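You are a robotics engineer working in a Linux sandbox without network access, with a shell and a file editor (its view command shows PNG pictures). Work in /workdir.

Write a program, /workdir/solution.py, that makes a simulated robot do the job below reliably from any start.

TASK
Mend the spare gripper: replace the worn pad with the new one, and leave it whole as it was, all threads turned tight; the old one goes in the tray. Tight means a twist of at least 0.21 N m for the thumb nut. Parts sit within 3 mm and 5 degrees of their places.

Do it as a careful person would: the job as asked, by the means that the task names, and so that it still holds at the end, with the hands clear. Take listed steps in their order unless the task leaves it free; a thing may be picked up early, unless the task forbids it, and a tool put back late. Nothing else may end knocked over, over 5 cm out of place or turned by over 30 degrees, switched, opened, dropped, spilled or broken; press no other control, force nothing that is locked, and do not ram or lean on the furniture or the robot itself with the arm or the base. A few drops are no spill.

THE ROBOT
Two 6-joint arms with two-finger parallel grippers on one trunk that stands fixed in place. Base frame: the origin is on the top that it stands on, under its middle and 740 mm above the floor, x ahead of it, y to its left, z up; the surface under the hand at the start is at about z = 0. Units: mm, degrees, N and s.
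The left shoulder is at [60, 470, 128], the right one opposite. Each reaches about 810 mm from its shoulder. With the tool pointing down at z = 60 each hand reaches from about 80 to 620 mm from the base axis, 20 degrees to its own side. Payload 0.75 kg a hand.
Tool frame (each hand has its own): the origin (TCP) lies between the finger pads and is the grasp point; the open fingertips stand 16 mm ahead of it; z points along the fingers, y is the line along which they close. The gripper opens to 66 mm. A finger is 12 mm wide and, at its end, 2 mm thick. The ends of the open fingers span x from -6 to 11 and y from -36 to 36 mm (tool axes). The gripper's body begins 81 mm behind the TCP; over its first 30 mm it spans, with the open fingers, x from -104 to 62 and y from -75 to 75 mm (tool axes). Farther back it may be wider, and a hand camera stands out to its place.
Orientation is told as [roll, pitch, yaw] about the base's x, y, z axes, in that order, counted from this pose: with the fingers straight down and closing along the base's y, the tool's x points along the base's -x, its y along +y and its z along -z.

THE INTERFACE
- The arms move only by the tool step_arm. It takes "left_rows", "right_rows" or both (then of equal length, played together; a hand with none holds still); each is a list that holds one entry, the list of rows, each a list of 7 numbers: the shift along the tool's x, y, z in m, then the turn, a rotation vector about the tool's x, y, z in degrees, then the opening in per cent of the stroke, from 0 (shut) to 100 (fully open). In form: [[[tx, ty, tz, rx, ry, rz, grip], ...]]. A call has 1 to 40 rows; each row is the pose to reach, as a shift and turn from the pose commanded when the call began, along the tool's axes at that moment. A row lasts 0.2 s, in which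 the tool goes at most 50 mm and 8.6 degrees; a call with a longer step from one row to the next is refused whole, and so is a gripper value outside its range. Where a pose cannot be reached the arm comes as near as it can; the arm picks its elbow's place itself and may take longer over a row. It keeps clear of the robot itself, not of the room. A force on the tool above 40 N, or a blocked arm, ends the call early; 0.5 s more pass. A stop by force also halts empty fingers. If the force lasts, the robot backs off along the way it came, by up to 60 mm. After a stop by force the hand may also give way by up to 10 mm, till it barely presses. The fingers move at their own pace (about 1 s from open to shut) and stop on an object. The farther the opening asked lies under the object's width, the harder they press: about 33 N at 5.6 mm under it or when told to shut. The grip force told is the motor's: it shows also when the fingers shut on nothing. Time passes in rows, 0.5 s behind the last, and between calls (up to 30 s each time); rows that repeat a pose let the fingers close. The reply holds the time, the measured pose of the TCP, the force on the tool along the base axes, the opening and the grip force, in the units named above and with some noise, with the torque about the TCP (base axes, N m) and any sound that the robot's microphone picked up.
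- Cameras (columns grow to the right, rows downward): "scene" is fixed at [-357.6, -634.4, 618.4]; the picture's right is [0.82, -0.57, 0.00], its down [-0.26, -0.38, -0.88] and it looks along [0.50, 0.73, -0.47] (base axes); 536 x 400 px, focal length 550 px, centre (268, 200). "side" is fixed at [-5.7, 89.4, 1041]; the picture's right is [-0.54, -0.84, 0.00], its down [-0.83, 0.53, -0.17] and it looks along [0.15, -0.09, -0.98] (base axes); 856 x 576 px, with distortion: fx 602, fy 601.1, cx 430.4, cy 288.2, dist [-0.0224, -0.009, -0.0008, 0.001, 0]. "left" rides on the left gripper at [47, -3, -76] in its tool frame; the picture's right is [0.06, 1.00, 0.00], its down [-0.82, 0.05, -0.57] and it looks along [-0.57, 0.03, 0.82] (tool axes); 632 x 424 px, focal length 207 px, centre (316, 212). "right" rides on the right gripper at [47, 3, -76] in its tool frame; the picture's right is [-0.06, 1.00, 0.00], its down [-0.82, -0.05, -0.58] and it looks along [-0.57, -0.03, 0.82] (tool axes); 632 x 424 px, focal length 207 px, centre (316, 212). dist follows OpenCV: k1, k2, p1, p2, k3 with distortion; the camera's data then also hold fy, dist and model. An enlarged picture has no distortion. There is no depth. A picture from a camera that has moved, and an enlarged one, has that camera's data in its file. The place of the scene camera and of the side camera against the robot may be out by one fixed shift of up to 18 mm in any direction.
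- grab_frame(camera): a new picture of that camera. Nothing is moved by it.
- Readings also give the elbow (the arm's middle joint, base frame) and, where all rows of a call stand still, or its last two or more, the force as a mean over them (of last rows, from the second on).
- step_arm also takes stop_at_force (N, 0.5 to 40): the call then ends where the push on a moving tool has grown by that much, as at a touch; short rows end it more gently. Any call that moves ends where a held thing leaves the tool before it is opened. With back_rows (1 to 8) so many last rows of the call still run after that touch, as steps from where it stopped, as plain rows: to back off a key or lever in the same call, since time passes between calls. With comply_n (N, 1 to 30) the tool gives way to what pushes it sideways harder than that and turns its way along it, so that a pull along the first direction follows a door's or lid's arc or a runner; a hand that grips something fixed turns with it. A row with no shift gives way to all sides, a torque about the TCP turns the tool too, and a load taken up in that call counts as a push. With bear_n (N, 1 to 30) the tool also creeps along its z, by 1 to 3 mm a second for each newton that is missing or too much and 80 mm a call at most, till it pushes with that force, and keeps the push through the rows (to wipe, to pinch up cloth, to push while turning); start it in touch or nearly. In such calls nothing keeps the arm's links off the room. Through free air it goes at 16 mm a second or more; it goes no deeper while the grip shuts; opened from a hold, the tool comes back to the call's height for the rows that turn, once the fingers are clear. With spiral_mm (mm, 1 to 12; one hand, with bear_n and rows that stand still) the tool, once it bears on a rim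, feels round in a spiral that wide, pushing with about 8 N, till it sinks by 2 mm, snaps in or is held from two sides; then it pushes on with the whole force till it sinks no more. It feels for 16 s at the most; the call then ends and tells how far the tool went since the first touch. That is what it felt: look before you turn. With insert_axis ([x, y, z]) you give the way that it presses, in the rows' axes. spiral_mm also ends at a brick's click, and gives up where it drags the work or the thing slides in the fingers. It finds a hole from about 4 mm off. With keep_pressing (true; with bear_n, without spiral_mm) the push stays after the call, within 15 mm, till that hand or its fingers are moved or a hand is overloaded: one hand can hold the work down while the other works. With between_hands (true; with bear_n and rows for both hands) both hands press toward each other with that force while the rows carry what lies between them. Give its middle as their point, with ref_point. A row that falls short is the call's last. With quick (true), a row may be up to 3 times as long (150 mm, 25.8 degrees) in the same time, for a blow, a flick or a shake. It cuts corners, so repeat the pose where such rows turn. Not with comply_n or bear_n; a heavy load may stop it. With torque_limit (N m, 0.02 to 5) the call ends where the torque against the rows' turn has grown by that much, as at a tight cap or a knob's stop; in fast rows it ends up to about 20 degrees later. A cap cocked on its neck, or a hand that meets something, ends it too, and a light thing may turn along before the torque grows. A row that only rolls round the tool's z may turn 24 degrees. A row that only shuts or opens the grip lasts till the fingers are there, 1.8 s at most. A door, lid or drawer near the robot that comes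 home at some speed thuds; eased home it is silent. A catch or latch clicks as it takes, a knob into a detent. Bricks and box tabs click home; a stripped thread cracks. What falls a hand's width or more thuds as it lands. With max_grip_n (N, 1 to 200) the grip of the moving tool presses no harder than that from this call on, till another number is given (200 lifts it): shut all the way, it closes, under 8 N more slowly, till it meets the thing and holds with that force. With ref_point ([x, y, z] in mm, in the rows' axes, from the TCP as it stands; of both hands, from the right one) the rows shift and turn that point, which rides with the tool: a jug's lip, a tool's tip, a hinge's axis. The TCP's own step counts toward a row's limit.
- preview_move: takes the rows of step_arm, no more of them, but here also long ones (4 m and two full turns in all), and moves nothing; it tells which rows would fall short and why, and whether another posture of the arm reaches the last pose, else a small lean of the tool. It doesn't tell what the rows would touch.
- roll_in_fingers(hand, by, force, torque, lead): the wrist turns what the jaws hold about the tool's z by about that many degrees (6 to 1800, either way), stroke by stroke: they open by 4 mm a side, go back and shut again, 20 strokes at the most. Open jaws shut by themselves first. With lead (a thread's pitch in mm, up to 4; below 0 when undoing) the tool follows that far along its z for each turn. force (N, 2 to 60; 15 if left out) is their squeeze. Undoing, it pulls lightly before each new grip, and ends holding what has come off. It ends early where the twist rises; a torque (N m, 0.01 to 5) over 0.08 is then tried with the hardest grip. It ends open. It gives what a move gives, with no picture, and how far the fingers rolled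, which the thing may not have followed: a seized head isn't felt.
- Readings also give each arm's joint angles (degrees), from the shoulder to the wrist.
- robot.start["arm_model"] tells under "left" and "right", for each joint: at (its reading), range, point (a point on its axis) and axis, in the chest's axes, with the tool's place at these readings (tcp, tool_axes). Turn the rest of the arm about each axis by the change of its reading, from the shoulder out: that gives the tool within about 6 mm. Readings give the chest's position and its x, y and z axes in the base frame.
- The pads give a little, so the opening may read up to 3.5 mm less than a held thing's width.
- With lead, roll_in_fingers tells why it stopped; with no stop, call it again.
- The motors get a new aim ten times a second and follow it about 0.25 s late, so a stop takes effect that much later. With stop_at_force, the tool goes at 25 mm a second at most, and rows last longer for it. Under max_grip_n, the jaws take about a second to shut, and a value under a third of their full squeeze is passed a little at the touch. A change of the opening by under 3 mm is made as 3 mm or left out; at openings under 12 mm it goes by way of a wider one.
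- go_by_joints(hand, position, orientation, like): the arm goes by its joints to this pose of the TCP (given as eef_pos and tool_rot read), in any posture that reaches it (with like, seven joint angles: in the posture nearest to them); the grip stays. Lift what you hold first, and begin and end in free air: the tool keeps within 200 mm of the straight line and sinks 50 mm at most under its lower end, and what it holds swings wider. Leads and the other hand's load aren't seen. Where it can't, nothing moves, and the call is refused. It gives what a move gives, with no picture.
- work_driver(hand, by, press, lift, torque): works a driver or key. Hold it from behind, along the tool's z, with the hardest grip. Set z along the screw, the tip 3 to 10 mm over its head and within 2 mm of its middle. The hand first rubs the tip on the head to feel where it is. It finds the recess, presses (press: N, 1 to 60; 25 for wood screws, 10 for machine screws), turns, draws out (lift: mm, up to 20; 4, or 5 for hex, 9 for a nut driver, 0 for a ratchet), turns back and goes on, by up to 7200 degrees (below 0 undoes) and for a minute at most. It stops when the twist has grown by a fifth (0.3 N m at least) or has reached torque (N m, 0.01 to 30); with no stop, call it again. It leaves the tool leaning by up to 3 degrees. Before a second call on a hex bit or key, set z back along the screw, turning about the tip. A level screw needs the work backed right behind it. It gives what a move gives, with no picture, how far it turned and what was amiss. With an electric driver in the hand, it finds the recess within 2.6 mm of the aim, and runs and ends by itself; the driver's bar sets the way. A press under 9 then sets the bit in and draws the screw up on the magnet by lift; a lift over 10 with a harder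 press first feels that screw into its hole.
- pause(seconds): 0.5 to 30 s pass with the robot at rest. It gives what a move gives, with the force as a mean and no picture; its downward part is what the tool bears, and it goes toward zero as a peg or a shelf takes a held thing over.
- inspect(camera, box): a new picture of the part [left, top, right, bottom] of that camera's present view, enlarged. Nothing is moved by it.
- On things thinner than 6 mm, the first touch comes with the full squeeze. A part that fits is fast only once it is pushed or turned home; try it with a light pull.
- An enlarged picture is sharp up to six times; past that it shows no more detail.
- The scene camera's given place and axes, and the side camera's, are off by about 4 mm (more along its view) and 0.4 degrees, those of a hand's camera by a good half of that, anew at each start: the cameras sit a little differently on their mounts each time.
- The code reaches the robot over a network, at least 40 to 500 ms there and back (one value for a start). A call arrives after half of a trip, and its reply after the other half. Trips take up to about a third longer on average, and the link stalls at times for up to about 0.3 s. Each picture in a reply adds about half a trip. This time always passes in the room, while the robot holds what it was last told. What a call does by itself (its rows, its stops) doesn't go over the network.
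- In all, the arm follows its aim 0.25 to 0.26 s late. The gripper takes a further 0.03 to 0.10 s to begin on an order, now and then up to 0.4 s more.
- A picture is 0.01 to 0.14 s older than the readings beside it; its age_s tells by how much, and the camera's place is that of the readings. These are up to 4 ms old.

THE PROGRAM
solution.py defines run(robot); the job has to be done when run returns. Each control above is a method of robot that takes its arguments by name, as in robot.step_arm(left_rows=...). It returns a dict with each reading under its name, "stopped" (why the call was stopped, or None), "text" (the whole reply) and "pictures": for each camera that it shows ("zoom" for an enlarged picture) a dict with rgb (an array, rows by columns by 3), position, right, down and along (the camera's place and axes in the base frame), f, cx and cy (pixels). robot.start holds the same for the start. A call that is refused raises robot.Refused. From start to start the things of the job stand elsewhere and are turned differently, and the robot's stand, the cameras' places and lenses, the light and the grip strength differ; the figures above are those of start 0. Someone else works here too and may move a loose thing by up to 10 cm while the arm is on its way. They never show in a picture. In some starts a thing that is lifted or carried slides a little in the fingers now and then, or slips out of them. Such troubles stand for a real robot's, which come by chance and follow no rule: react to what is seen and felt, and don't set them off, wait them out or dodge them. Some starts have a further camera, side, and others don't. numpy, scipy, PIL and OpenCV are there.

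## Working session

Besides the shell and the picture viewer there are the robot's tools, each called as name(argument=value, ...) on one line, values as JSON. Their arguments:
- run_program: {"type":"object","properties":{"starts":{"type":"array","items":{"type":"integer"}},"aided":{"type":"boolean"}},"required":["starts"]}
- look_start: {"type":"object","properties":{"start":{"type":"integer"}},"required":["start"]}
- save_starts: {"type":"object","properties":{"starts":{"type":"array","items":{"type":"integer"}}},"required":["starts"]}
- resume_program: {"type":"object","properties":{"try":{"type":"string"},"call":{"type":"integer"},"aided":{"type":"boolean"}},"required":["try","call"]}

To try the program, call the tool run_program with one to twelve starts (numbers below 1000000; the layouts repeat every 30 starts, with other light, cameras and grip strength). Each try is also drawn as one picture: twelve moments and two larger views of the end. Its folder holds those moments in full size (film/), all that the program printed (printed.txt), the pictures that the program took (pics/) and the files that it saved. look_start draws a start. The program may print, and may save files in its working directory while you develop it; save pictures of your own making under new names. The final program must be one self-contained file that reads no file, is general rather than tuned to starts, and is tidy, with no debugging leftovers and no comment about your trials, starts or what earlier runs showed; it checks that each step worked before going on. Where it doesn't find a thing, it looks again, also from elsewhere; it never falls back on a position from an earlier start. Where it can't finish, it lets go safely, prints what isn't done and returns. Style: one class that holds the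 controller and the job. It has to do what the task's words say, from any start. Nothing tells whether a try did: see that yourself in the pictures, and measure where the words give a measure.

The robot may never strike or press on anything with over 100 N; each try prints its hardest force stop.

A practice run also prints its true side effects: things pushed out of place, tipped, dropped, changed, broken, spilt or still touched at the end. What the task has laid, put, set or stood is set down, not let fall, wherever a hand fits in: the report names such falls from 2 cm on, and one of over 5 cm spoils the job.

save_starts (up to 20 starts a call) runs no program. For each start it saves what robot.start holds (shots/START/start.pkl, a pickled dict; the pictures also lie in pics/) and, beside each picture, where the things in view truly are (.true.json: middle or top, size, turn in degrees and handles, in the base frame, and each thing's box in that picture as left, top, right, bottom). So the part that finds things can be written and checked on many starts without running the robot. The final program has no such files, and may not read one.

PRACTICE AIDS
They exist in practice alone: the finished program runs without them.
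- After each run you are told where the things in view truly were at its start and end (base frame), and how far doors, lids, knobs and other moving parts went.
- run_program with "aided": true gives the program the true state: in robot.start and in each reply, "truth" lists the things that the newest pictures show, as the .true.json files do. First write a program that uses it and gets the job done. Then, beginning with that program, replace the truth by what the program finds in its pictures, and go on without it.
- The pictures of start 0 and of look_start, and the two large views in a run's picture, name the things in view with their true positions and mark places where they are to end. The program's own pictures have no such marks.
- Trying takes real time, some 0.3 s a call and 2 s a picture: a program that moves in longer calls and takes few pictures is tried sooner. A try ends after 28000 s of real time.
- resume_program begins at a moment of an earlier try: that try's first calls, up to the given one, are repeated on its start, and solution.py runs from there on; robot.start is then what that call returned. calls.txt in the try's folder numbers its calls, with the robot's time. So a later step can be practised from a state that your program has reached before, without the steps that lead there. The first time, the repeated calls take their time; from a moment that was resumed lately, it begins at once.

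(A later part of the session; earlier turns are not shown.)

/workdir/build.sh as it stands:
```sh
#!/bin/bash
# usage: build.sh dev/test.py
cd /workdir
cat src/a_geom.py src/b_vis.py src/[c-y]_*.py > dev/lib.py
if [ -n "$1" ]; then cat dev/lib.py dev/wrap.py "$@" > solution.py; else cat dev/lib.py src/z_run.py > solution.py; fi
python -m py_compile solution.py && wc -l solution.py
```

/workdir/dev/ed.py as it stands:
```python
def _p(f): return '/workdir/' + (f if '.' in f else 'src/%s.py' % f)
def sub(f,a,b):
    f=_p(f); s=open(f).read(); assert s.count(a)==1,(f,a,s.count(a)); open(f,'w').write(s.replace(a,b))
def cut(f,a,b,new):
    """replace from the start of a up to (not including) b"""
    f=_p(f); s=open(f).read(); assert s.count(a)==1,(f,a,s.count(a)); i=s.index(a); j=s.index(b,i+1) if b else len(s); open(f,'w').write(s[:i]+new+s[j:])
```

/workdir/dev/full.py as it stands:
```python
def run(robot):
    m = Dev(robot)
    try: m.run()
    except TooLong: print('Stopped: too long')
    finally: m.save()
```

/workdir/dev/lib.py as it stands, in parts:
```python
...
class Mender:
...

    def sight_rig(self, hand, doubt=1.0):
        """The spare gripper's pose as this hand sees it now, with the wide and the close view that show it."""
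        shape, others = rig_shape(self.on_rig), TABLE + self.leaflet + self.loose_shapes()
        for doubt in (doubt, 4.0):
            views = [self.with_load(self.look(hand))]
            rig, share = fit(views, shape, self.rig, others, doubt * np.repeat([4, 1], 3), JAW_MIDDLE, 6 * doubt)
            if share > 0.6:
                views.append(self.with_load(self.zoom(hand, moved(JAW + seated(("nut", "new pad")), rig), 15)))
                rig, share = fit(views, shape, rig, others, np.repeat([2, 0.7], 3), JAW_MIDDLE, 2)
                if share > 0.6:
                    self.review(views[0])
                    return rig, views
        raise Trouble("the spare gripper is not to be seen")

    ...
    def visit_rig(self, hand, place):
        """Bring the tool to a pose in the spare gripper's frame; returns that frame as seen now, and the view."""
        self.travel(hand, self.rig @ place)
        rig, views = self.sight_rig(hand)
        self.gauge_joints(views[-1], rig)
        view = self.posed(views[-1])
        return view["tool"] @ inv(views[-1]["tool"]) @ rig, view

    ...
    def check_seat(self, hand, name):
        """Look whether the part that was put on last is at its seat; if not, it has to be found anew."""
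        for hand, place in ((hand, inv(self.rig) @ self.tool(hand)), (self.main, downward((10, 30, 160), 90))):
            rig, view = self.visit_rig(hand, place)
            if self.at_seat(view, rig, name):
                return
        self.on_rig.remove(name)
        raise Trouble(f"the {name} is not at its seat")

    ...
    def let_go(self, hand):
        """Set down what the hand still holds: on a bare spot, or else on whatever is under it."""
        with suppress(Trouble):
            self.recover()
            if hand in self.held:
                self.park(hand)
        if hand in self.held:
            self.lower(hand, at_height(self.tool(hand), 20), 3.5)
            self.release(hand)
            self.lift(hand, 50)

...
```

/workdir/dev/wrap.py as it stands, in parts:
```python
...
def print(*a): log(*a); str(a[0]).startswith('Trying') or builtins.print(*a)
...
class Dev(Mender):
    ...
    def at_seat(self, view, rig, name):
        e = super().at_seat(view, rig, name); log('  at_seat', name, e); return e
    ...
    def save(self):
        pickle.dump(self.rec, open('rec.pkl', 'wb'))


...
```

run_program(starts=[222,223,224,225,226,227,228,229,230,231,232,233])

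```text
start 222: the program ran to its end; ended at 643 s after 340 calls; force stops 0; side effects: none; picture: runs/049_start222/film.png
truly, at the start (base frame, mm): finger pad middle [270.0, 124.0, 88.0], turned 90.0 degrees; pad keeper middle [270.0, 162.0, 93.0], turned 90.0 degrees; new pad middle [140.0, 55.0, 26.0], turned 31.0 degrees; pad keeper middle [270.0, -22.0, 93.0], turned -90.0 degrees; thumb nut middle [270.0, 168.0, 107.0], turned -90.0 degrees; thumb nut middle [270.0, -28.0, 107.0], turned -90.0 degrees; worn pad middle [270.0, 16.0, 88.0], turned -90.0 degrees; scrap tray top [279.0, -213.0, 4.0], turned -107.0 degrees; leaflet middle [496.0, -54.0, 133.0], turned -86.0 degrees; tray middle [279.0, -213.0, 15.0], turned -107.0 degrees
truly, at the end (base frame, mm): finger pad middle [270.0, 124.0, 88.0], turned 90.0 degrees; pad keeper middle [270.0, 162.0, 93.0], turned 90.0 degrees; new pad middle [270.0, 15.0, 88.0], turned -90.0 degrees; pad keeper middle [270.0, -22.0, 93.0], turned -90.0 degrees; thumb nut middle [270.0, 168.0, 107.0], turned -90.0 degrees; thumb nut middle [270.0, -28.0, 107.0], turned -62.0 degrees; worn pad middle [283.0, -212.0, 30.0], turned -18.0 degrees; scrap tray top [279.0, -213.0, 4.0], turned -107.0 degrees; tray middle [279.0, -213.0, 15.0], turned -107.0 degrees
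Trying again: the keeper has slipped out of the fingers.
The new pad is in, the nut is tight (0.31 N m) and the worn pad is in the tray.

start 223: the program ran to its end; ended at 673 s after 364 calls; force stops 0; side effects: none; picture: runs/049_start223/film.png
truly, at the start (base frame, mm): finger pad middle [270.0, 124.0, 88.0], turned 90.0 degrees; pad keeper middle [270.0, 162.0, 93.0], turned 90.0 degrees; new pad middle [108.0, 55.0, 26.0], turned -121.0 degrees; pad keeper middle [270.0, -22.0, 93.0], turned -90.0 degrees; thumb nut middle [270.0, 168.0, 107.0], turned -90.0 degrees; thumb nut middle [270.0, -28.0, 107.0], turned -90.0 degrees; worn pad middle [270.0, 16.0, 88.0], turned -90.0 degrees; scrap tray top [236.0, -203.0, 4.0], turned -60.0 degrees; leaflet middle [511.0, -21.0, 133.0], turned -93.0 degrees; tray middle [236.0, -203.0, 15.0], turned -60.0 degrees
truly, at the end (base frame, mm): finger pad middle [270.0, 124.0, 88.0], turned 90.0 degrees; pad keeper middle [270.0, 162.0, 93.0], turned 90.0 degrees; new pad middle [270.0, 16.0, 88.0], turned -90.0 degrees; pad keeper middle [270.0, -22.0, 93.0], turned -90.0 degrees; thumb nut middle [270.0, 168.0, 107.0], turned -90.0 degrees; thumb nut middle [270.0, -28.0, 107.0], turned -64.0 degrees; worn pad middle [241.0, -198.0, 30.0], turned 30.0 degrees; scrap tray top [236.0, -202.0, 4.0], turned -60.0 degrees; tray middle [236.0, -202.0, 15.0], turned -60.0 degrees
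Trying again: the nut has not taken the thread.
The new pad is in, the nut is tight (0.32 N m) and the worn pad is in the tray.

start 224: the program ran to its end; ended at 632 s after 339 calls; force stops 0; side effects: none; picture: runs/049_start224/film.png
truly, at the start (base frame, mm): finger pad middle [220.0, 124.0, 88.0], turned 90.0 degrees; pad keeper middle [220.0, 162.0, 93.0], turned 90.0 degrees; new pad middle [260.0, 379.0, 26.0], turned 164.0 degrees; pad keeper middle [220.0, -22.0, 93.0], turned -90.0 degrees; thumb nut middle [220.0, 168.0, 107.0], turned -90.0 degrees; thumb nut middle [220.0, -28.0, 107.0], turned -90.0 degrees; worn pad middle [220.0, 16.0, 88.0], turned -90.0 degrees; scrap tray top [139.0, -194.0, 4.0], turned -65.0 degrees; work gloves middle [552.0, 509.0, 13.0], turned -102.0 degrees; leaflet middle [464.0, 77.0, 133.0], turned -82.0 degrees; tray middle [139.0, -194.0, 15.0], turned -65.0 degrees
truly, at the end (base frame, mm): finger pad middle [220.0, 124.0, 88.0], turned 90.0 degrees; pad keeper middle [220.0, 162.0, 93.0], turned 90.0 degrees; new pad middle [220.0, 15.0, 88.0], turned -90.0 degrees; pad keeper middle [220.0, -22.0, 93.0], turned -90.0 degrees; thumb nut middle [220.0, 168.0, 107.0], turned -90.0 degrees; thumb nut middle [220.0, -28.0, 107.0], turned -56.0 degrees; worn pad middle [147.0, -193.0, 30.0], turned 24.0 degrees; scrap tray top [139.0, -194.0, 4.0], turned -65.0 degrees; tray middle [139.0, -194.0, 15.0], turned -65.0 degrees; leaflet middle [464.0, 77.0, 133.0], turned -82.0 degrees
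The new pad is in, the nut is tight (0.33 N m) and the worn pad is in the tray.

start 225: the program ran to its end; ended at 588 s after 330 calls; force stops 0; side effects: none; picture: runs/049_start225/film.png
truly, at the start (base frame, mm): finger pad middle [270.0, 124.0, 88.0], turned 90.0 degrees; pad keeper middle [270.0, 162.0, 93.0], turned 90.0 degrees; new pad middle [147.0, 136.0, 26.0], turned -134.0 degrees; pad keeper middle [270.0, -22.0, 93.0], turned -90.0 degrees; thumb nut middle [270.0, 168.0, 107.0], turned -90.0 degrees; thumb nut middle [270.0, -28.0, 107.0], turned -90.0 degrees; worn pad middle [270.0, 16.0, 88.0], turned -90.0 degrees; scrap tray top [155.0, -194.0, 4.0], turned -119.0 degrees; tray middle [155.0, -194.0, 15.0], turned -119.0 degrees; leaflet middle [572.0, 40.0, 133.0], turned -79.0 degrees; work gloves middle [602.0, 509.0, 13.0], turned -102.0 degrees
truly, at the end (base frame, mm): finger pad middle [270.0, 124.0, 88.0], turned 90.0 degrees; pad keeper middle [270.0, 162.0, 93.0], turned 90.0 degrees; new pad middle [270.0, 15.0, 88.0], turned -90.0 degrees; pad keeper middle [270.0, -22.0, 93.0], turned -90.0 degrees; thumb nut middle [270.0, 168.0, 107.0], turned -90.0 degrees; thumb nut middle [270.0, -28.0, 107.0], turned 123.0 degrees; worn pad middle [160.0, -195.0, 30.0], turned -29.0 degrees; scrap tray top [155.0, -194.0, 4.0], turned -119.0 degrees; tray middle [155.0, -194.0, 15.0], turned -119.0 degrees
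The new pad is in, the nut is tight (0.32 N m) and the worn pad is in the tray.

start 226: the program ran to its end; ended at 536 s after 325 calls; force stops 0; side effects: none; picture: runs/049_start226/film.png
truly, at the start (base frame, mm): finger pad middle [270.0, 74.0, 88.0], turned 90.0 degrees; pad keeper middle [270.0, 112.0, 93.0], turned 90.0 degrees; new pad middle [215.0, 257.0, 26.0], turned 124.0 degrees; pad keeper middle [270.0, -72.0, 93.0], turned -90.0 degrees; thumb nut middle [270.0, 118.0, 107.0], turned -90.0 degrees; thumb nut middle [270.0, -78.0, 107.0], turned -90.0 degrees; worn pad middle [270.0, -34.0, 88.0], turned -90.0 degrees; scrap tray top [265.0, -290.0, 4.0], turned -72.0 degrees; leaflet middle [572.0, -35.0, 133.0], turned -94.0 degrees; tray middle [265.0, -290.0, 15.0], turned -72.0 degrees
truly, at the end (base frame, mm): finger pad middle [270.0, 74.0, 88.0], turned 90.0 degrees; pad keeper middle [270.0, 112.0, 93.0], turned 90.0 degrees; new pad middle [270.0, -35.0, 88.0], turned -90.0 degrees; pad keeper middle [270.0, -72.0, 93.0], turned -90.0 degrees; thumb nut middle [270.0, 118.0, 107.0], turned -90.0 degrees; thumb nut middle [270.0, -78.0, 107.0], turned -70.0 degrees; worn pad middle [270.0, -285.0, 30.0], turned 18.0 degrees; scrap tray top [265.0, -290.0, 4.0], turned -72.0 degrees; tray middle [265.0, -290.0, 15.0], turned -72.0 degrees
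The new pad is in, the nut is tight (0.33 N m) and the worn pad is in the tray.

start 227: the program ran to its end; ended at 671 s after 350 calls; force stops 0; side effects: none; picture: runs/049_start227/film.png
truly, at the start (base frame, mm): finger pad middle [270.0, 124.0, 88.0], turned 90.0 degrees; pad keeper middle [270.0, 162.0, 93.0], turned 90.0 degrees; new pad middle [351.0, 5.0, 26.0], turned 169.0 degrees; pad keeper middle [270.0, -22.0, 93.0], turned -90.0 degrees; thumb nut middle [270.0, 168.0, 107.0], turned -90.0 degrees; thumb nut middle [270.0, -28.0, 107.0], turned -90.0 degrees; worn pad middle [270.0, 16.0, 88.0], turned -90.0 degrees; scrap tray top [163.0, -220.0, 4.0], turned -104.0 degrees; leaflet middle [501.0, 7.0, 133.0], turned -89.0 degrees; tray middle [163.0, -220.0, 15.0], turned -104.0 degrees
truly, at the end (base frame, mm): finger pad middle [270.0, 124.0, 88.0], turned 90.0 degrees; pad keeper middle [270.0, 162.0, 93.0], turned 90.0 degrees; new pad middle [270.0, 16.0, 88.0], turned -90.0 degrees; pad keeper middle [270.0, -22.0, 93.0], turned -90.0 degrees; thumb nut middle [270.0, 168.0, 107.0], turned -90.0 degrees; thumb nut middle [270.0, -28.0, 107.0], turned 118.0 degrees; worn pad middle [168.0, -219.0, 30.0], turned -15.0 degrees; scrap tray top [163.0, -220.0, 4.0], turned -104.0 degrees; tray middle [163.0, -220.0, 15.0], turned -104.0 degrees
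Trying again: the nut has slipped out of the fingers.
The new pad is in, the nut is tight (0.33 N m) and the worn pad is in the tray.

start 228: the program ran to its end; ended at 700 s after 387 calls; force stops 0; side effects: none; picture: runs/049_start228/film.png
truly, at the start (base frame, mm): finger pad middle [320.0, 124.0, 88.0], turned 90.0 degrees; pad keeper middle [320.0, 162.0, 93.0], turned 90.0 degrees; new pad middle [417.0, 67.0, 26.0], turned 180.0 degrees; pad keeper middle [320.0, -22.0, 93.0], turned -90.0 degrees; thumb nut middle [320.0, 168.0, 107.0], turned -90.0 degrees; thumb nut middle [320.0, -28.0, 107.0], turned -90.0 degrees; worn pad middle [320.0, 16.0, 88.0], turned -90.0 degrees; scrap tray top [278.0, -216.0, 4.0], turned -126.0 degrees; tray middle [278.0, -216.0, 15.0], turned -126.0 degrees; leaflet middle [637.0, 96.0, 133.0], turned -86.0 degrees
truly, at the end (base frame, mm): finger pad middle [320.0, 124.0, 88.0], turned 90.0 degrees; pad keeper middle [320.0, 162.0, 93.0], turned 90.0 degrees; new pad middle [320.0, 15.0, 88.0], turned -90.0 degrees; pad keeper middle [320.0, -22.0, 93.0], turned -90.0 degrees; thumb nut middle [320.0, 168.0, 107.0], turned -90.0 degrees; thumb nut middle [320.0, -28.0, 107.0], turned -60.0 degrees; worn pad middle [273.0, -208.0, 30.0], turned 144.0 degrees; scrap tray top [278.0, -216.0, 4.0], turned -126.0 degrees; tray middle [278.0, -216.0, 15.0], turned -126.0 degrees
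The new pad is in, the nut is tight (0.38 N m) and the worn pad is in the tray.

start 229: the program ran to its end; ended at 629 s after 370 calls; force stops 0; side effects: none; picture: runs/049_start229/film.png
truly, at the start (base frame, mm): finger pad middle [170.0, 74.0, 88.0], turned 90.0 degrees; pad keeper middle [170.0, 112.0, 93.0], turned 90.0 degrees; new pad middle [70.0, 147.0, 26.0], turned 55.0 degrees; pad keeper middle [170.0, -72.0, 93.0], turned -90.0 degrees; thumb nut middle [170.0, 118.0, 107.0], turned -90.0 degrees; thumb nut middle [170.0, -78.0, 107.0], turned -90.0 degrees; worn pad middle [170.0, -34.0, 88.0], turned -90.0 degrees; scrap tray top [228.0, -249.0, 4.0], turned -97.0 degrees; leaflet middle [478.0, -67.0, 133.0], turned -84.0 degrees; tray middle [228.0, -249.0, 15.0], turned -97.0 degrees; work gloves middle [502.0, 459.0, 13.0], turned -102.0 degrees
truly, at the end (base frame, mm): finger pad middle [170.0, 74.0, 88.0], turned 90.0 degrees; pad keeper middle [170.0, 112.0, 93.0], turned 90.0 degrees; new pad middle [170.0, -35.0, 88.0], turned -90.0 degrees; pad keeper middle [170.0, -72.0, 93.0], turned -90.0 degrees; thumb nut middle [170.0, 118.0, 107.0], turned -90.0 degrees; thumb nut middle [170.0, -78.0, 107.0], turned -56.0 degrees; worn pad middle [231.0, -247.0, 30.0], turned -5.0 degrees; scrap tray top [228.0, -249.0, 4.0], turned -97.0 degrees; tray middle [228.0, -249.0, 15.0], turned -97.0 degrees; work gloves middle [502.0, 459.0, 13.0], turned -102.0 degrees; leaflet middle [478.0, -67.0, 133.0], turned -84.0 degrees
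Trying again: the spare gripper is not to be seen.
The new pad is in, the nut is tight (0.40 N m) and the worn pad is in the tray.

start 230: the program ran to its end; ended at 576 s after 356 calls; force stops 0; side effects: none; picture: runs/049_start230/film.png
truly, at the start (base frame, mm): finger pad middle [270.0, 124.0, 88.0], turned 90.0 degrees; pad keeper middle [270.0, 162.0, 93.0], turned 90.0 degrees; new pad middle [184.0, 48.0, 26.0], turned -61.0 degrees; pad keeper middle [270.0, -22.0, 93.0], turned -90.0 degrees; thumb nut middle [270.0, 168.0, 107.0], turned -90.0 degrees; thumb nut middle [270.0, -28.0, 107.0], turned -90.0 degrees; worn pad middle [270.0, 16.0, 88.0], turned -90.0 degrees; scrap tray top [335.0, -215.0, 4.0], turned -81.0 degrees; tray middle [335.0, -215.0, 15.0], turned -81.0 degrees; leaflet middle [565.0, 114.0, 133.0], turned -78.0 degrees
truly, at the end (base frame, mm): finger pad middle [270.0, 124.0, 88.0], turned 90.0 degrees; pad keeper middle [270.0, 162.0, 93.0], turned 90.0 degrees; new pad middle [270.0, 16.0, 88.0], turned -90.0 degrees; pad keeper middle [270.0, -22.0, 93.0], turned -90.0 degrees; thumb nut middle [270.0, 168.0, 107.0], turned -90.0 degrees; thumb nut middle [270.0, -28.0, 107.0], turned -57.0 degrees; worn pad middle [340.0, -214.0, 30.0], turned 8.0 degrees; scrap tray top [335.0, -215.0, 4.0], turned -81.0 degrees; tray middle [335.0, -215.0, 15.0], turned -81.0 degrees
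Trying again: something is in the way of the worn pad.
The new pad is in, the nut is tight (0.32 N m) and the worn pad is in the tray.

start 231: the program ran to its end; ended at 692 s after 349 calls; force stops 0; side effects: none; picture: runs/049_start231/film.png
truly, at the start (base frame, mm): finger pad middle [270.0, 74.0, 88.0], turned 90.0 degrees; pad keeper middle [270.0, 112.0, 93.0], turned 90.0 degrees; new pad middle [125.0, 282.0, 26.0], turned 20.0 degrees; pad keeper middle [270.0, -72.0, 93.0], turned -90.0 degrees; thumb nut middle [270.0, 118.0, 107.0], turned -90.0 degrees; thumb nut middle [270.0, -78.0, 107.0], turned -90.0 degrees; worn pad middle [270.0, -34.0, 88.0], turned -90.0 degrees; scrap tray top [268.0, -224.0, 4.0], turned -88.0 degrees; leaflet middle [457.0, -12.0, 133.0], turned -86.0 degrees; tray middle [268.0, -224.0, 15.0], turned -88.0 degrees
truly, at the end (base frame, mm): finger pad middle [270.0, 74.0, 88.0], turned 90.0 degrees; pad keeper middle [270.0, 112.0, 93.0], turned 90.0 degrees; new pad middle [270.0, -35.0, 88.0], turned -90.0 degrees; pad keeper middle [270.0, -72.0, 93.0], turned -90.0 degrees; thumb nut middle [270.0, 118.0, 107.0], turned -90.0 degrees; thumb nut middle [270.0, -78.0, 107.0], turned 55.0 degrees; worn pad middle [271.0, -223.0, 30.0], turned 2.0 degrees; scrap tray top [268.0, -223.0, 4.0], turned -88.0 degrees; tray middle [268.0, -223.0, 15.0], turned -88.0 degrees
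Trying again: the nut has slipped out of the fingers.
The new pad is in, the nut is tight (0.31 N m) and the worn pad is in the tray.

start 232: the program ran to its end; ended at 638 s after 327 calls; force stops 0; side effects: none; picture: runs/049_start232/film.png
truly, at the start (base frame, mm): finger pad middle [220.0, 74.0, 88.0], turned 90.0 degrees; pad keeper middle [220.0, 112.0, 93.0], turned 90.0 degrees; new pad middle [275.0, 224.0, 26.0], turned -124.0 degrees; pad keeper middle [220.0, -72.0, 93.0], turned -90.0 degrees; thumb nut middle [220.0, 118.0, 107.0], turned -90.0 degrees; thumb nut middle [220.0, -78.0, 107.0], turned -90.0 degrees; worn pad middle [220.0, -34.0, 88.0], turned -90.0 degrees; scrap tray top [223.0, -275.0, 4.0], turned -72.0 degrees; leaflet middle [466.0, -45.0, 133.0], turned -78.0 degrees; tray middle [223.0, -275.0, 15.0], turned -72.0 degrees
truly, at the end (base frame, mm): finger pad middle [220.0, 74.0, 88.0], turned 90.0 degrees; pad keeper middle [220.0, 112.0, 93.0], turned 90.0 degrees; new pad middle [220.0, -35.0, 88.0], turned -90.0 degrees; pad keeper middle [220.0, -72.0, 93.0], turned -90.0 degrees; thumb nut middle [220.0, 118.0, 107.0], turned -90.0 degrees; thumb nut middle [220.0, -78.0, 107.0], turned -58.0 degrees; worn pad middle [230.0, -273.0, 30.0], turned 19.0 degrees; scrap tray top [223.0, -275.0, 4.0], turned -72.0 degrees; tray middle [223.0, -275.0, 15.0], turned -72.0 degrees
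The new pad is in, the nut is tight (0.35 N m) and the worn pad is in the tray.

start 233: the program ran to its end; ended at 605 s after 366 calls; force stops 0; side effects: none; picture: runs/049_start233/film.png
truly, at the start (base frame, mm): finger pad middle [220.0, 74.0, 88.0], turned 90.0 degrees; pad keeper middle [220.0, 112.0, 93.0], turned 90.0 degrees; new pad middle [254.0, 256.0, 26.0], turned 156.0 degrees; pad keeper middle [220.0, -72.0, 93.0], turned -90.0 degrees; thumb nut middle [220.0, 118.0, 107.0], turned -90.0 degrees; thumb nut middle [220.0, -78.0, 107.0], turned -90.0 degrees; worn pad middle [220.0, -34.0, 88.0], turned -90.0 degrees; scrap tray top [256.0, -242.0, 4.0], turned -112.0 degrees; leaflet middle [493.0, -7.0, 133.0], turned -105.0 degrees; tray middle [256.0, -242.0, 15.0], turned -112.0 degrees
truly, at the end (base frame, mm): finger pad middle [220.0, 74.0, 88.0], turned 90.0 degrees; pad keeper middle [220.0, 112.0, 93.0], turned 90.0 degrees; new pad middle [220.0, -35.0, 88.0], turned -90.0 degrees; pad keeper middle [220.0, -72.0, 93.0], turned -89.0 degrees; thumb nut middle [220.0, 118.0, 107.0], turned -90.0 degrees; thumb nut middle [220.0, -78.0, 107.0], turned -48.0 degrees; worn pad middle [259.0, -242.0, 30.0], turned -23.0 degrees; scrap tray top [256.0, -242.0, 4.0], turned -112.0 degrees; tray middle [256.0, -242.0, 15.0], turned -112.0 degrees
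Trying again: the new pad has slipped out of the fingers.
Trying again: the spare gripper is not to be seen.
The new pad is in, the nut is tight (0.31 N m) and the worn pad is in the tray.
```

View /workdir/runs/049_start233/film.png

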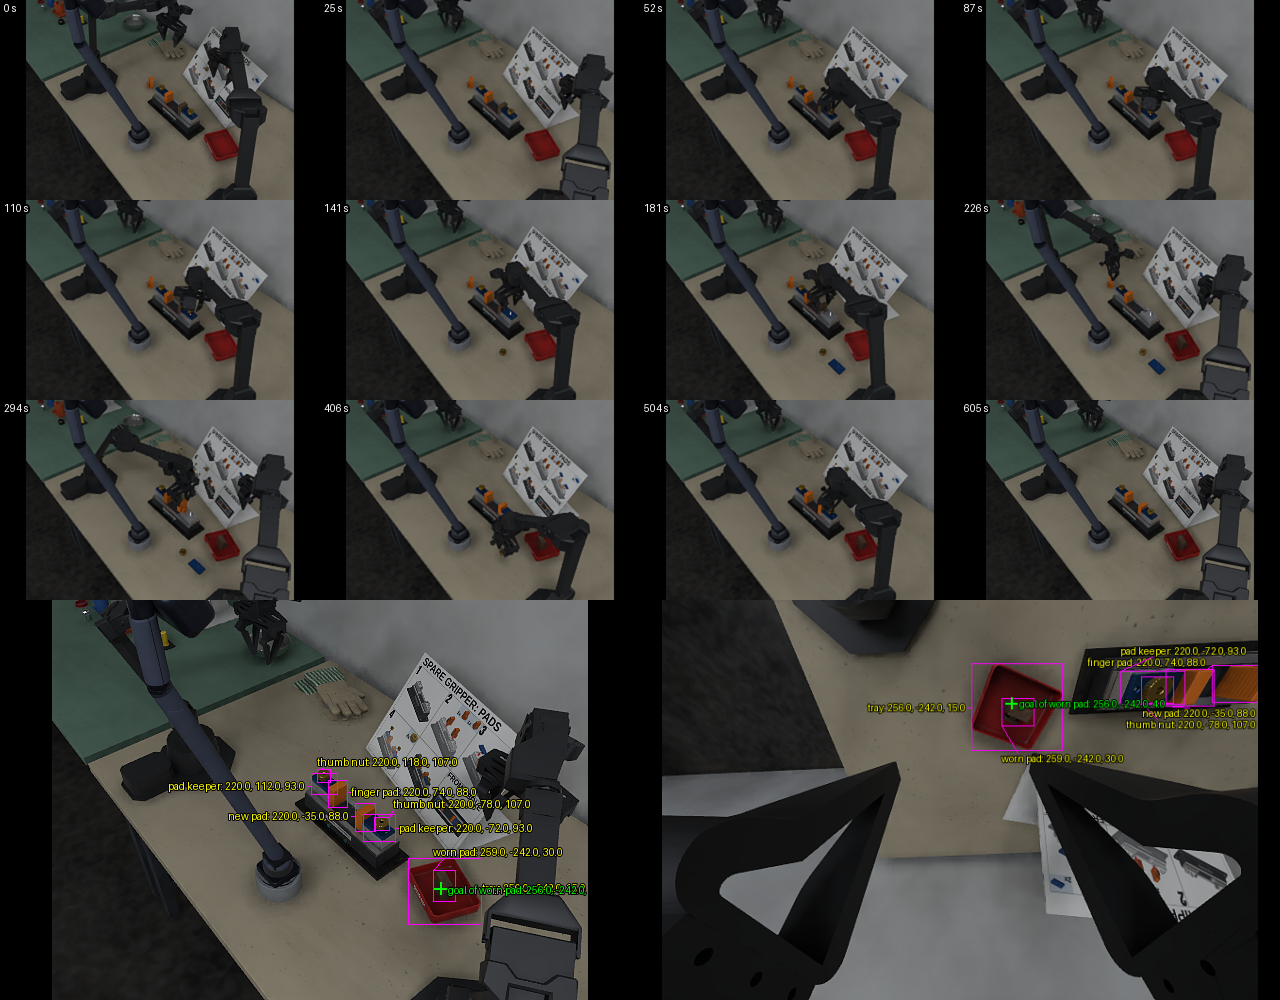

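```bash
cd /workdir; for s in 229 233; do echo == $s; ls runs/049_start$s/pics | grep png | tr '\n' ' ' | sed 's/.png//g'; echo; done; grep -h "TROUBLE" runs/04[0-8]_start*/log.txt | sed 's/TROUBLE [0-9]* //; s/\[.*//' | sort | uniq -c | sort -rn | head -30
```

```text
== 229
000_left 000_right 000_scene 000_side 002_left 005_right 007_zoom 008_right 010_right 013_right 015_zoom 016_left 020_left 022_left 026_right 027_zoom 030_right 031_zoom 100_right 101_zoom 114_right 115_zoom 128_zoom 130_right 131_zoom 140_right 141_zoom 152_zoom 155_right 156_zoom 158_zoom 169_right 170_zoom 171_right 175_left 176_zoom 190_zoom 193_left 194_zoom 195_zoom 227_left 228_zoom 232_right 233_zoom 242_zoom 245_right 246_zoom 247_zoom 285_right 286_zoom 289_right 290_zoom 298_zoom 303_right 304_zoom 305_zoom 330_right 331_zoom 380_right 381_right 382_zoom 386_right 387_zoom 409_right 410_zoom 412_right 413_zoom 414_right 
== 233
000_left 000_right 000_scene 000_side 002_left 005_right 007_zoom 008_right 010_right 013_right 015_zoom 016_left 020_left 022_left 026_right 027_zoom 030_right 031_zoom 093_right 094_zoom 104_right 105_zoom 113_zoom 116_right 117_zoom 127_right 128_zoom 135_zoom 138_right 139_zoom 141_zoom 153_right 154_zoom 155_right 159_left 160_zoom 168_zoom 173_left 175_left 176_zoom 178_left 179_zoom 183_left 184_zoom 187_left 188_zoom 195_zoom 198_left 199_zoom 200_zoom 239_left 240_zoom 244_right 245_zoom 251_zoom 253_right 254_zoom 255_zoom 281_right 282_zoom 284_right 285_zoom 299_zoom 303_right 304_zoom 305_zoom 330_right 331_zoom 381_right 382_zoom 383_right 384_zoom 388_right 389_zoom 404_right 405_zoom 406_right 407_zoom 409_right 410_zoom 411_right 
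     62 the new pad has slipped (let fall)
     35 the keeper has slipped (let fall)
     32 the worn pad has slipped (let fall)
     28 the nut has slipped (let fall)
     19 the worn pad lies where neither hand can take it
     11 the new pad has slipped out of the fingers
     10 the right hand has no clear way to 
      9 the nut has slipped out of the fingers
      9 the keeper has slipped out of the fingers
      8 the nut was not found
      8 the new pad was not found
      4 the left arm was stopped: it did not get where it was sent
      3 the nut has not taken the thread
      2 the new pad does not go down to its seat
      2 the fingers did not close on the keeper
      1 the nut lies where neither hand can take it
      1 the left arm was stopped: stopped in row 11 (left hand): the force on the tool passed its limit at 40 N (the readings are from after the stop); the commanded pose is now the measured one
      1 the keeper lies where neither hand can take it
      1 the keeper is not at its seat
```

```bash
cd /workdir; python - <<'E'
from PIL import Image
import numpy as np
f=['229/pics/380_right','229/pics/381_right','229/pics/382_zoom','233/pics/381_right','233/pics/382_zoom','233/pics/384_zoom']
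ims=[np.array(Image.open('runs/049_start%s.png'%x).convert('RGB').resize((632,424))) for x in f]
Image.fromarray(np.vstack([np.hstack(ims[:3]),np.hstack(ims[3:])])).save('/tmp/a.png')
E
tail -45 runs/049_start229/calls.txt | tr '\n' ';'
```

```text
326 569.1 s step_arm;327 570.2 s step_arm;328 571.5 s step_arm;329 572.4 s step_arm;330 573.2 s step_arm;331 574.1 s step_arm;332 575.0 s step_arm;333 576.6 s step_arm;334 579.2 s step_arm;335 579.3 s grab_frame;336 580.1 s grab_frame;337 581.0 s inspect;338 583.4 s step_arm;339 586.7 s step_arm;340 589.8 s step_arm;341 589.9 s grab_frame;342 590.8 s inspect;343 594.5 s step_arm;344 595.6 s step_arm;345 597.5 s step_arm;346 598.6 s step_arm;347 599.7 s step_arm;348 601.0 s step_arm;349 601.9 s step_arm;350 603.4 s step_arm;351 604.9 s step_arm;352 605.9 s step_arm;353 607.2 s step_arm;354 608.2 s step_arm;355 609.1 s step_arm;356 609.9 s step_arm;357 610.8 s step_arm;358 611.7 s step_arm;359 612.5 s step_arm;360 613.4 s step_arm;361 614.8 s step_arm;362 617.3 s step_arm;363 617.5 s grab_frame;364 618.2 s inspect;365 622.5 s step_arm;366 622.6 s grab_frame;367 622.9 s inspect;368 623.3 s grab_frame;369 624.5 s step_arm;370 629.2 s step_arm;
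```

View /tmp/a.png

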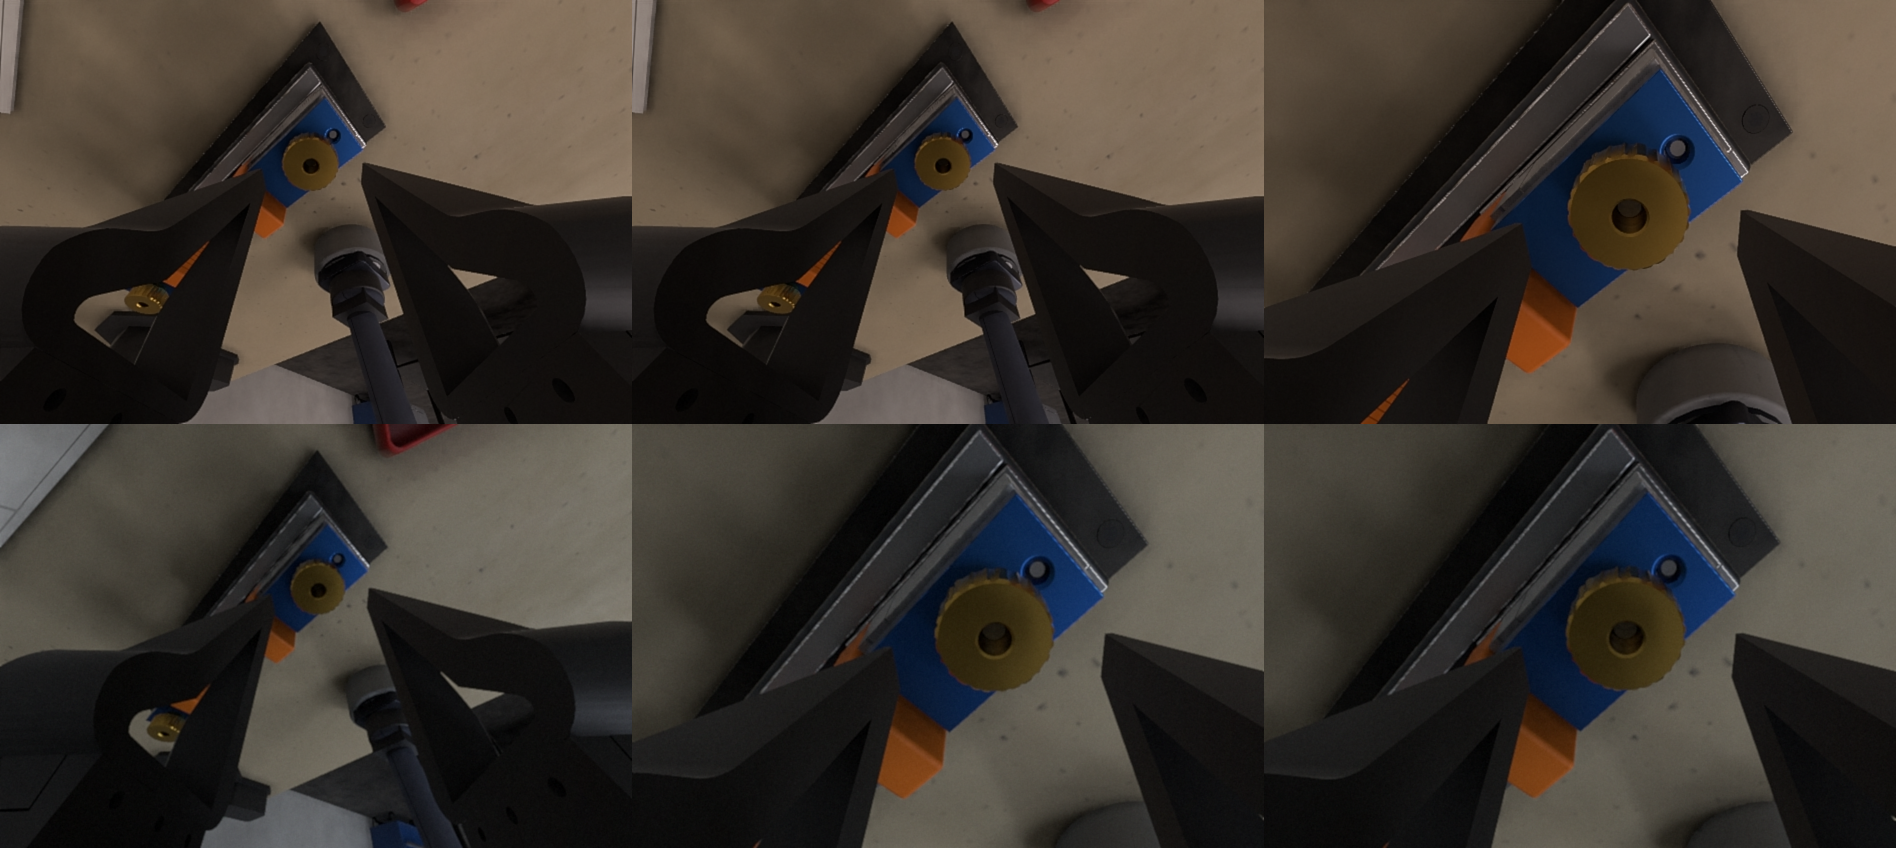

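```bash
cd /workdir; python - <<'E'
import glob,re,numpy as np
rows=[]
for f in sorted(glob.glob('runs/04[0-8]_start*/log.txt')):
    L=open(f).read().split('\n'); step=''
    for i,l in enumerate(L):
        if l.startswith('STEP'): step=re.sub(r' loose.*','',l)[5:]; k=0
        if l.startswith('  zero') and 'checkpoint s01' not in '\n'.join(L[max(0,i-1):i]):
            fits=[x for x in L[max(0,i-6):i] if x.startswith('  fit')][-2:]
            s=[float(x.split()[3]) for x in fits]
            if len(s)==2 and 'loose {}' not in [x for x in L[:i] if x.startswith('STEP')][-1]:
                k+=1; rows.append((re.sub(r"\{'(left|right)': ?",'{',step)[:60],k,*s,f))
import collections
G=collections.defaultdict(list)
for r in rows: G[r[:2]].append(r[2:4])
np.set_printoptions(precision=2)
for g,v in sorted(G.items()):
    if len(v)>8: v=np.array(v); print(g,len(v),'wide',np.percentile(v[:,0],[0,5,50]),'both',np.percentile(v[:,1],[0,5,50]))
E
```

```text
("['new pad', 'keeper', 'nut'] held {}", 1) 56 wide [0.84 0.85 0.87] both [0.82 0.83 0.86]
("['new pad', 'keeper', 'nut'] held {}", 2) 55 wide [0.7  0.72 0.81] both [0.68 0.68 0.75]
("['new pad', 'keeper'] held {'nut'}", 1) 59 wide [0.64 0.79 0.85] both [0.62 0.7  0.79]
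("['new pad'] held {'keeper'}", 1) 57 wide [0.76 0.81 0.88] both [0.8  0.83 0.89]
("['new pad'] held {'keeper'}", 2) 57 wide [0.79 0.88 0.91] both [0.65 0.83 0.89]
("['worn pad', 'keeper', 'nut'] held {}", 1) 59 wide [0.84 0.84 0.87] both [0.81 0.82 0.85]
("['worn pad', 'keeper', 'nut'] held {}", 2) 59 wide [0.88 0.89 0.91] both [0.87 0.88 0.9 ]
("['worn pad', 'keeper'] held {}", 1) 65 wide [0.8  0.84 0.92] both [0.78 0.82 0.91]
("['worn pad'] held {}", 1) 58 wide [0.84 0.85 0.87] both [0.8  0.84 0.86]
("[] held {'new pad'}", 1) 58 wide [0.81 0.82 0.86] both [0.77 0.82 0.87]
("[] held {'new pad'}", 2) 53 wide [0.8  0.82 0.88] both [0.73 0.81 0.87]
```

```bash
cd /workdir/dev; grep -n "sight_rig" ../src/*.py wrap.py; PYTHONPATH=. python - <<'E'
from ed import *
sub('d_see','def sight_rig(self, hand, doubt=1.0):','def sight_rig(self, hand):')
sub('d_see','''        for doubt in (doubt, 4.0):
''','''        for doubt, least in ((1, 0.6), (4, 0.6), (1, 0.5)):
''')
sub('d_see','''JAW_MIDDLE, 6 * doubt)
            if share > 0.6:''','''JAW_MIDDLE, 6 * doubt)
            if share > least:''')
sub('d_see','''JAW_MIDDLE, 2)
                if share > 0.6:''','''JAW_MIDDLE, 2)
                if share > least:''')
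sub('f_job','''            rig, view = self.visit_rig(hand, place)
            if self.at_seat(view, rig, name):
                return
        self.on_rig.remove(name)''','''            with suppress(Trouble):
                rig, view = self.visit_rig(hand, place)
                if self.at_seat(view, rig, name):
                    return
        self.on_rig.remove(name)''')
E
cd ..; ./build.sh dev/full.py
```

```text
../src/d_see.py:71:    def sight_rig(self, hand, doubt=1.0):
../src/f_job.py:191:        rig, views = self.sight_rig(hand)
1994 solution.py
```

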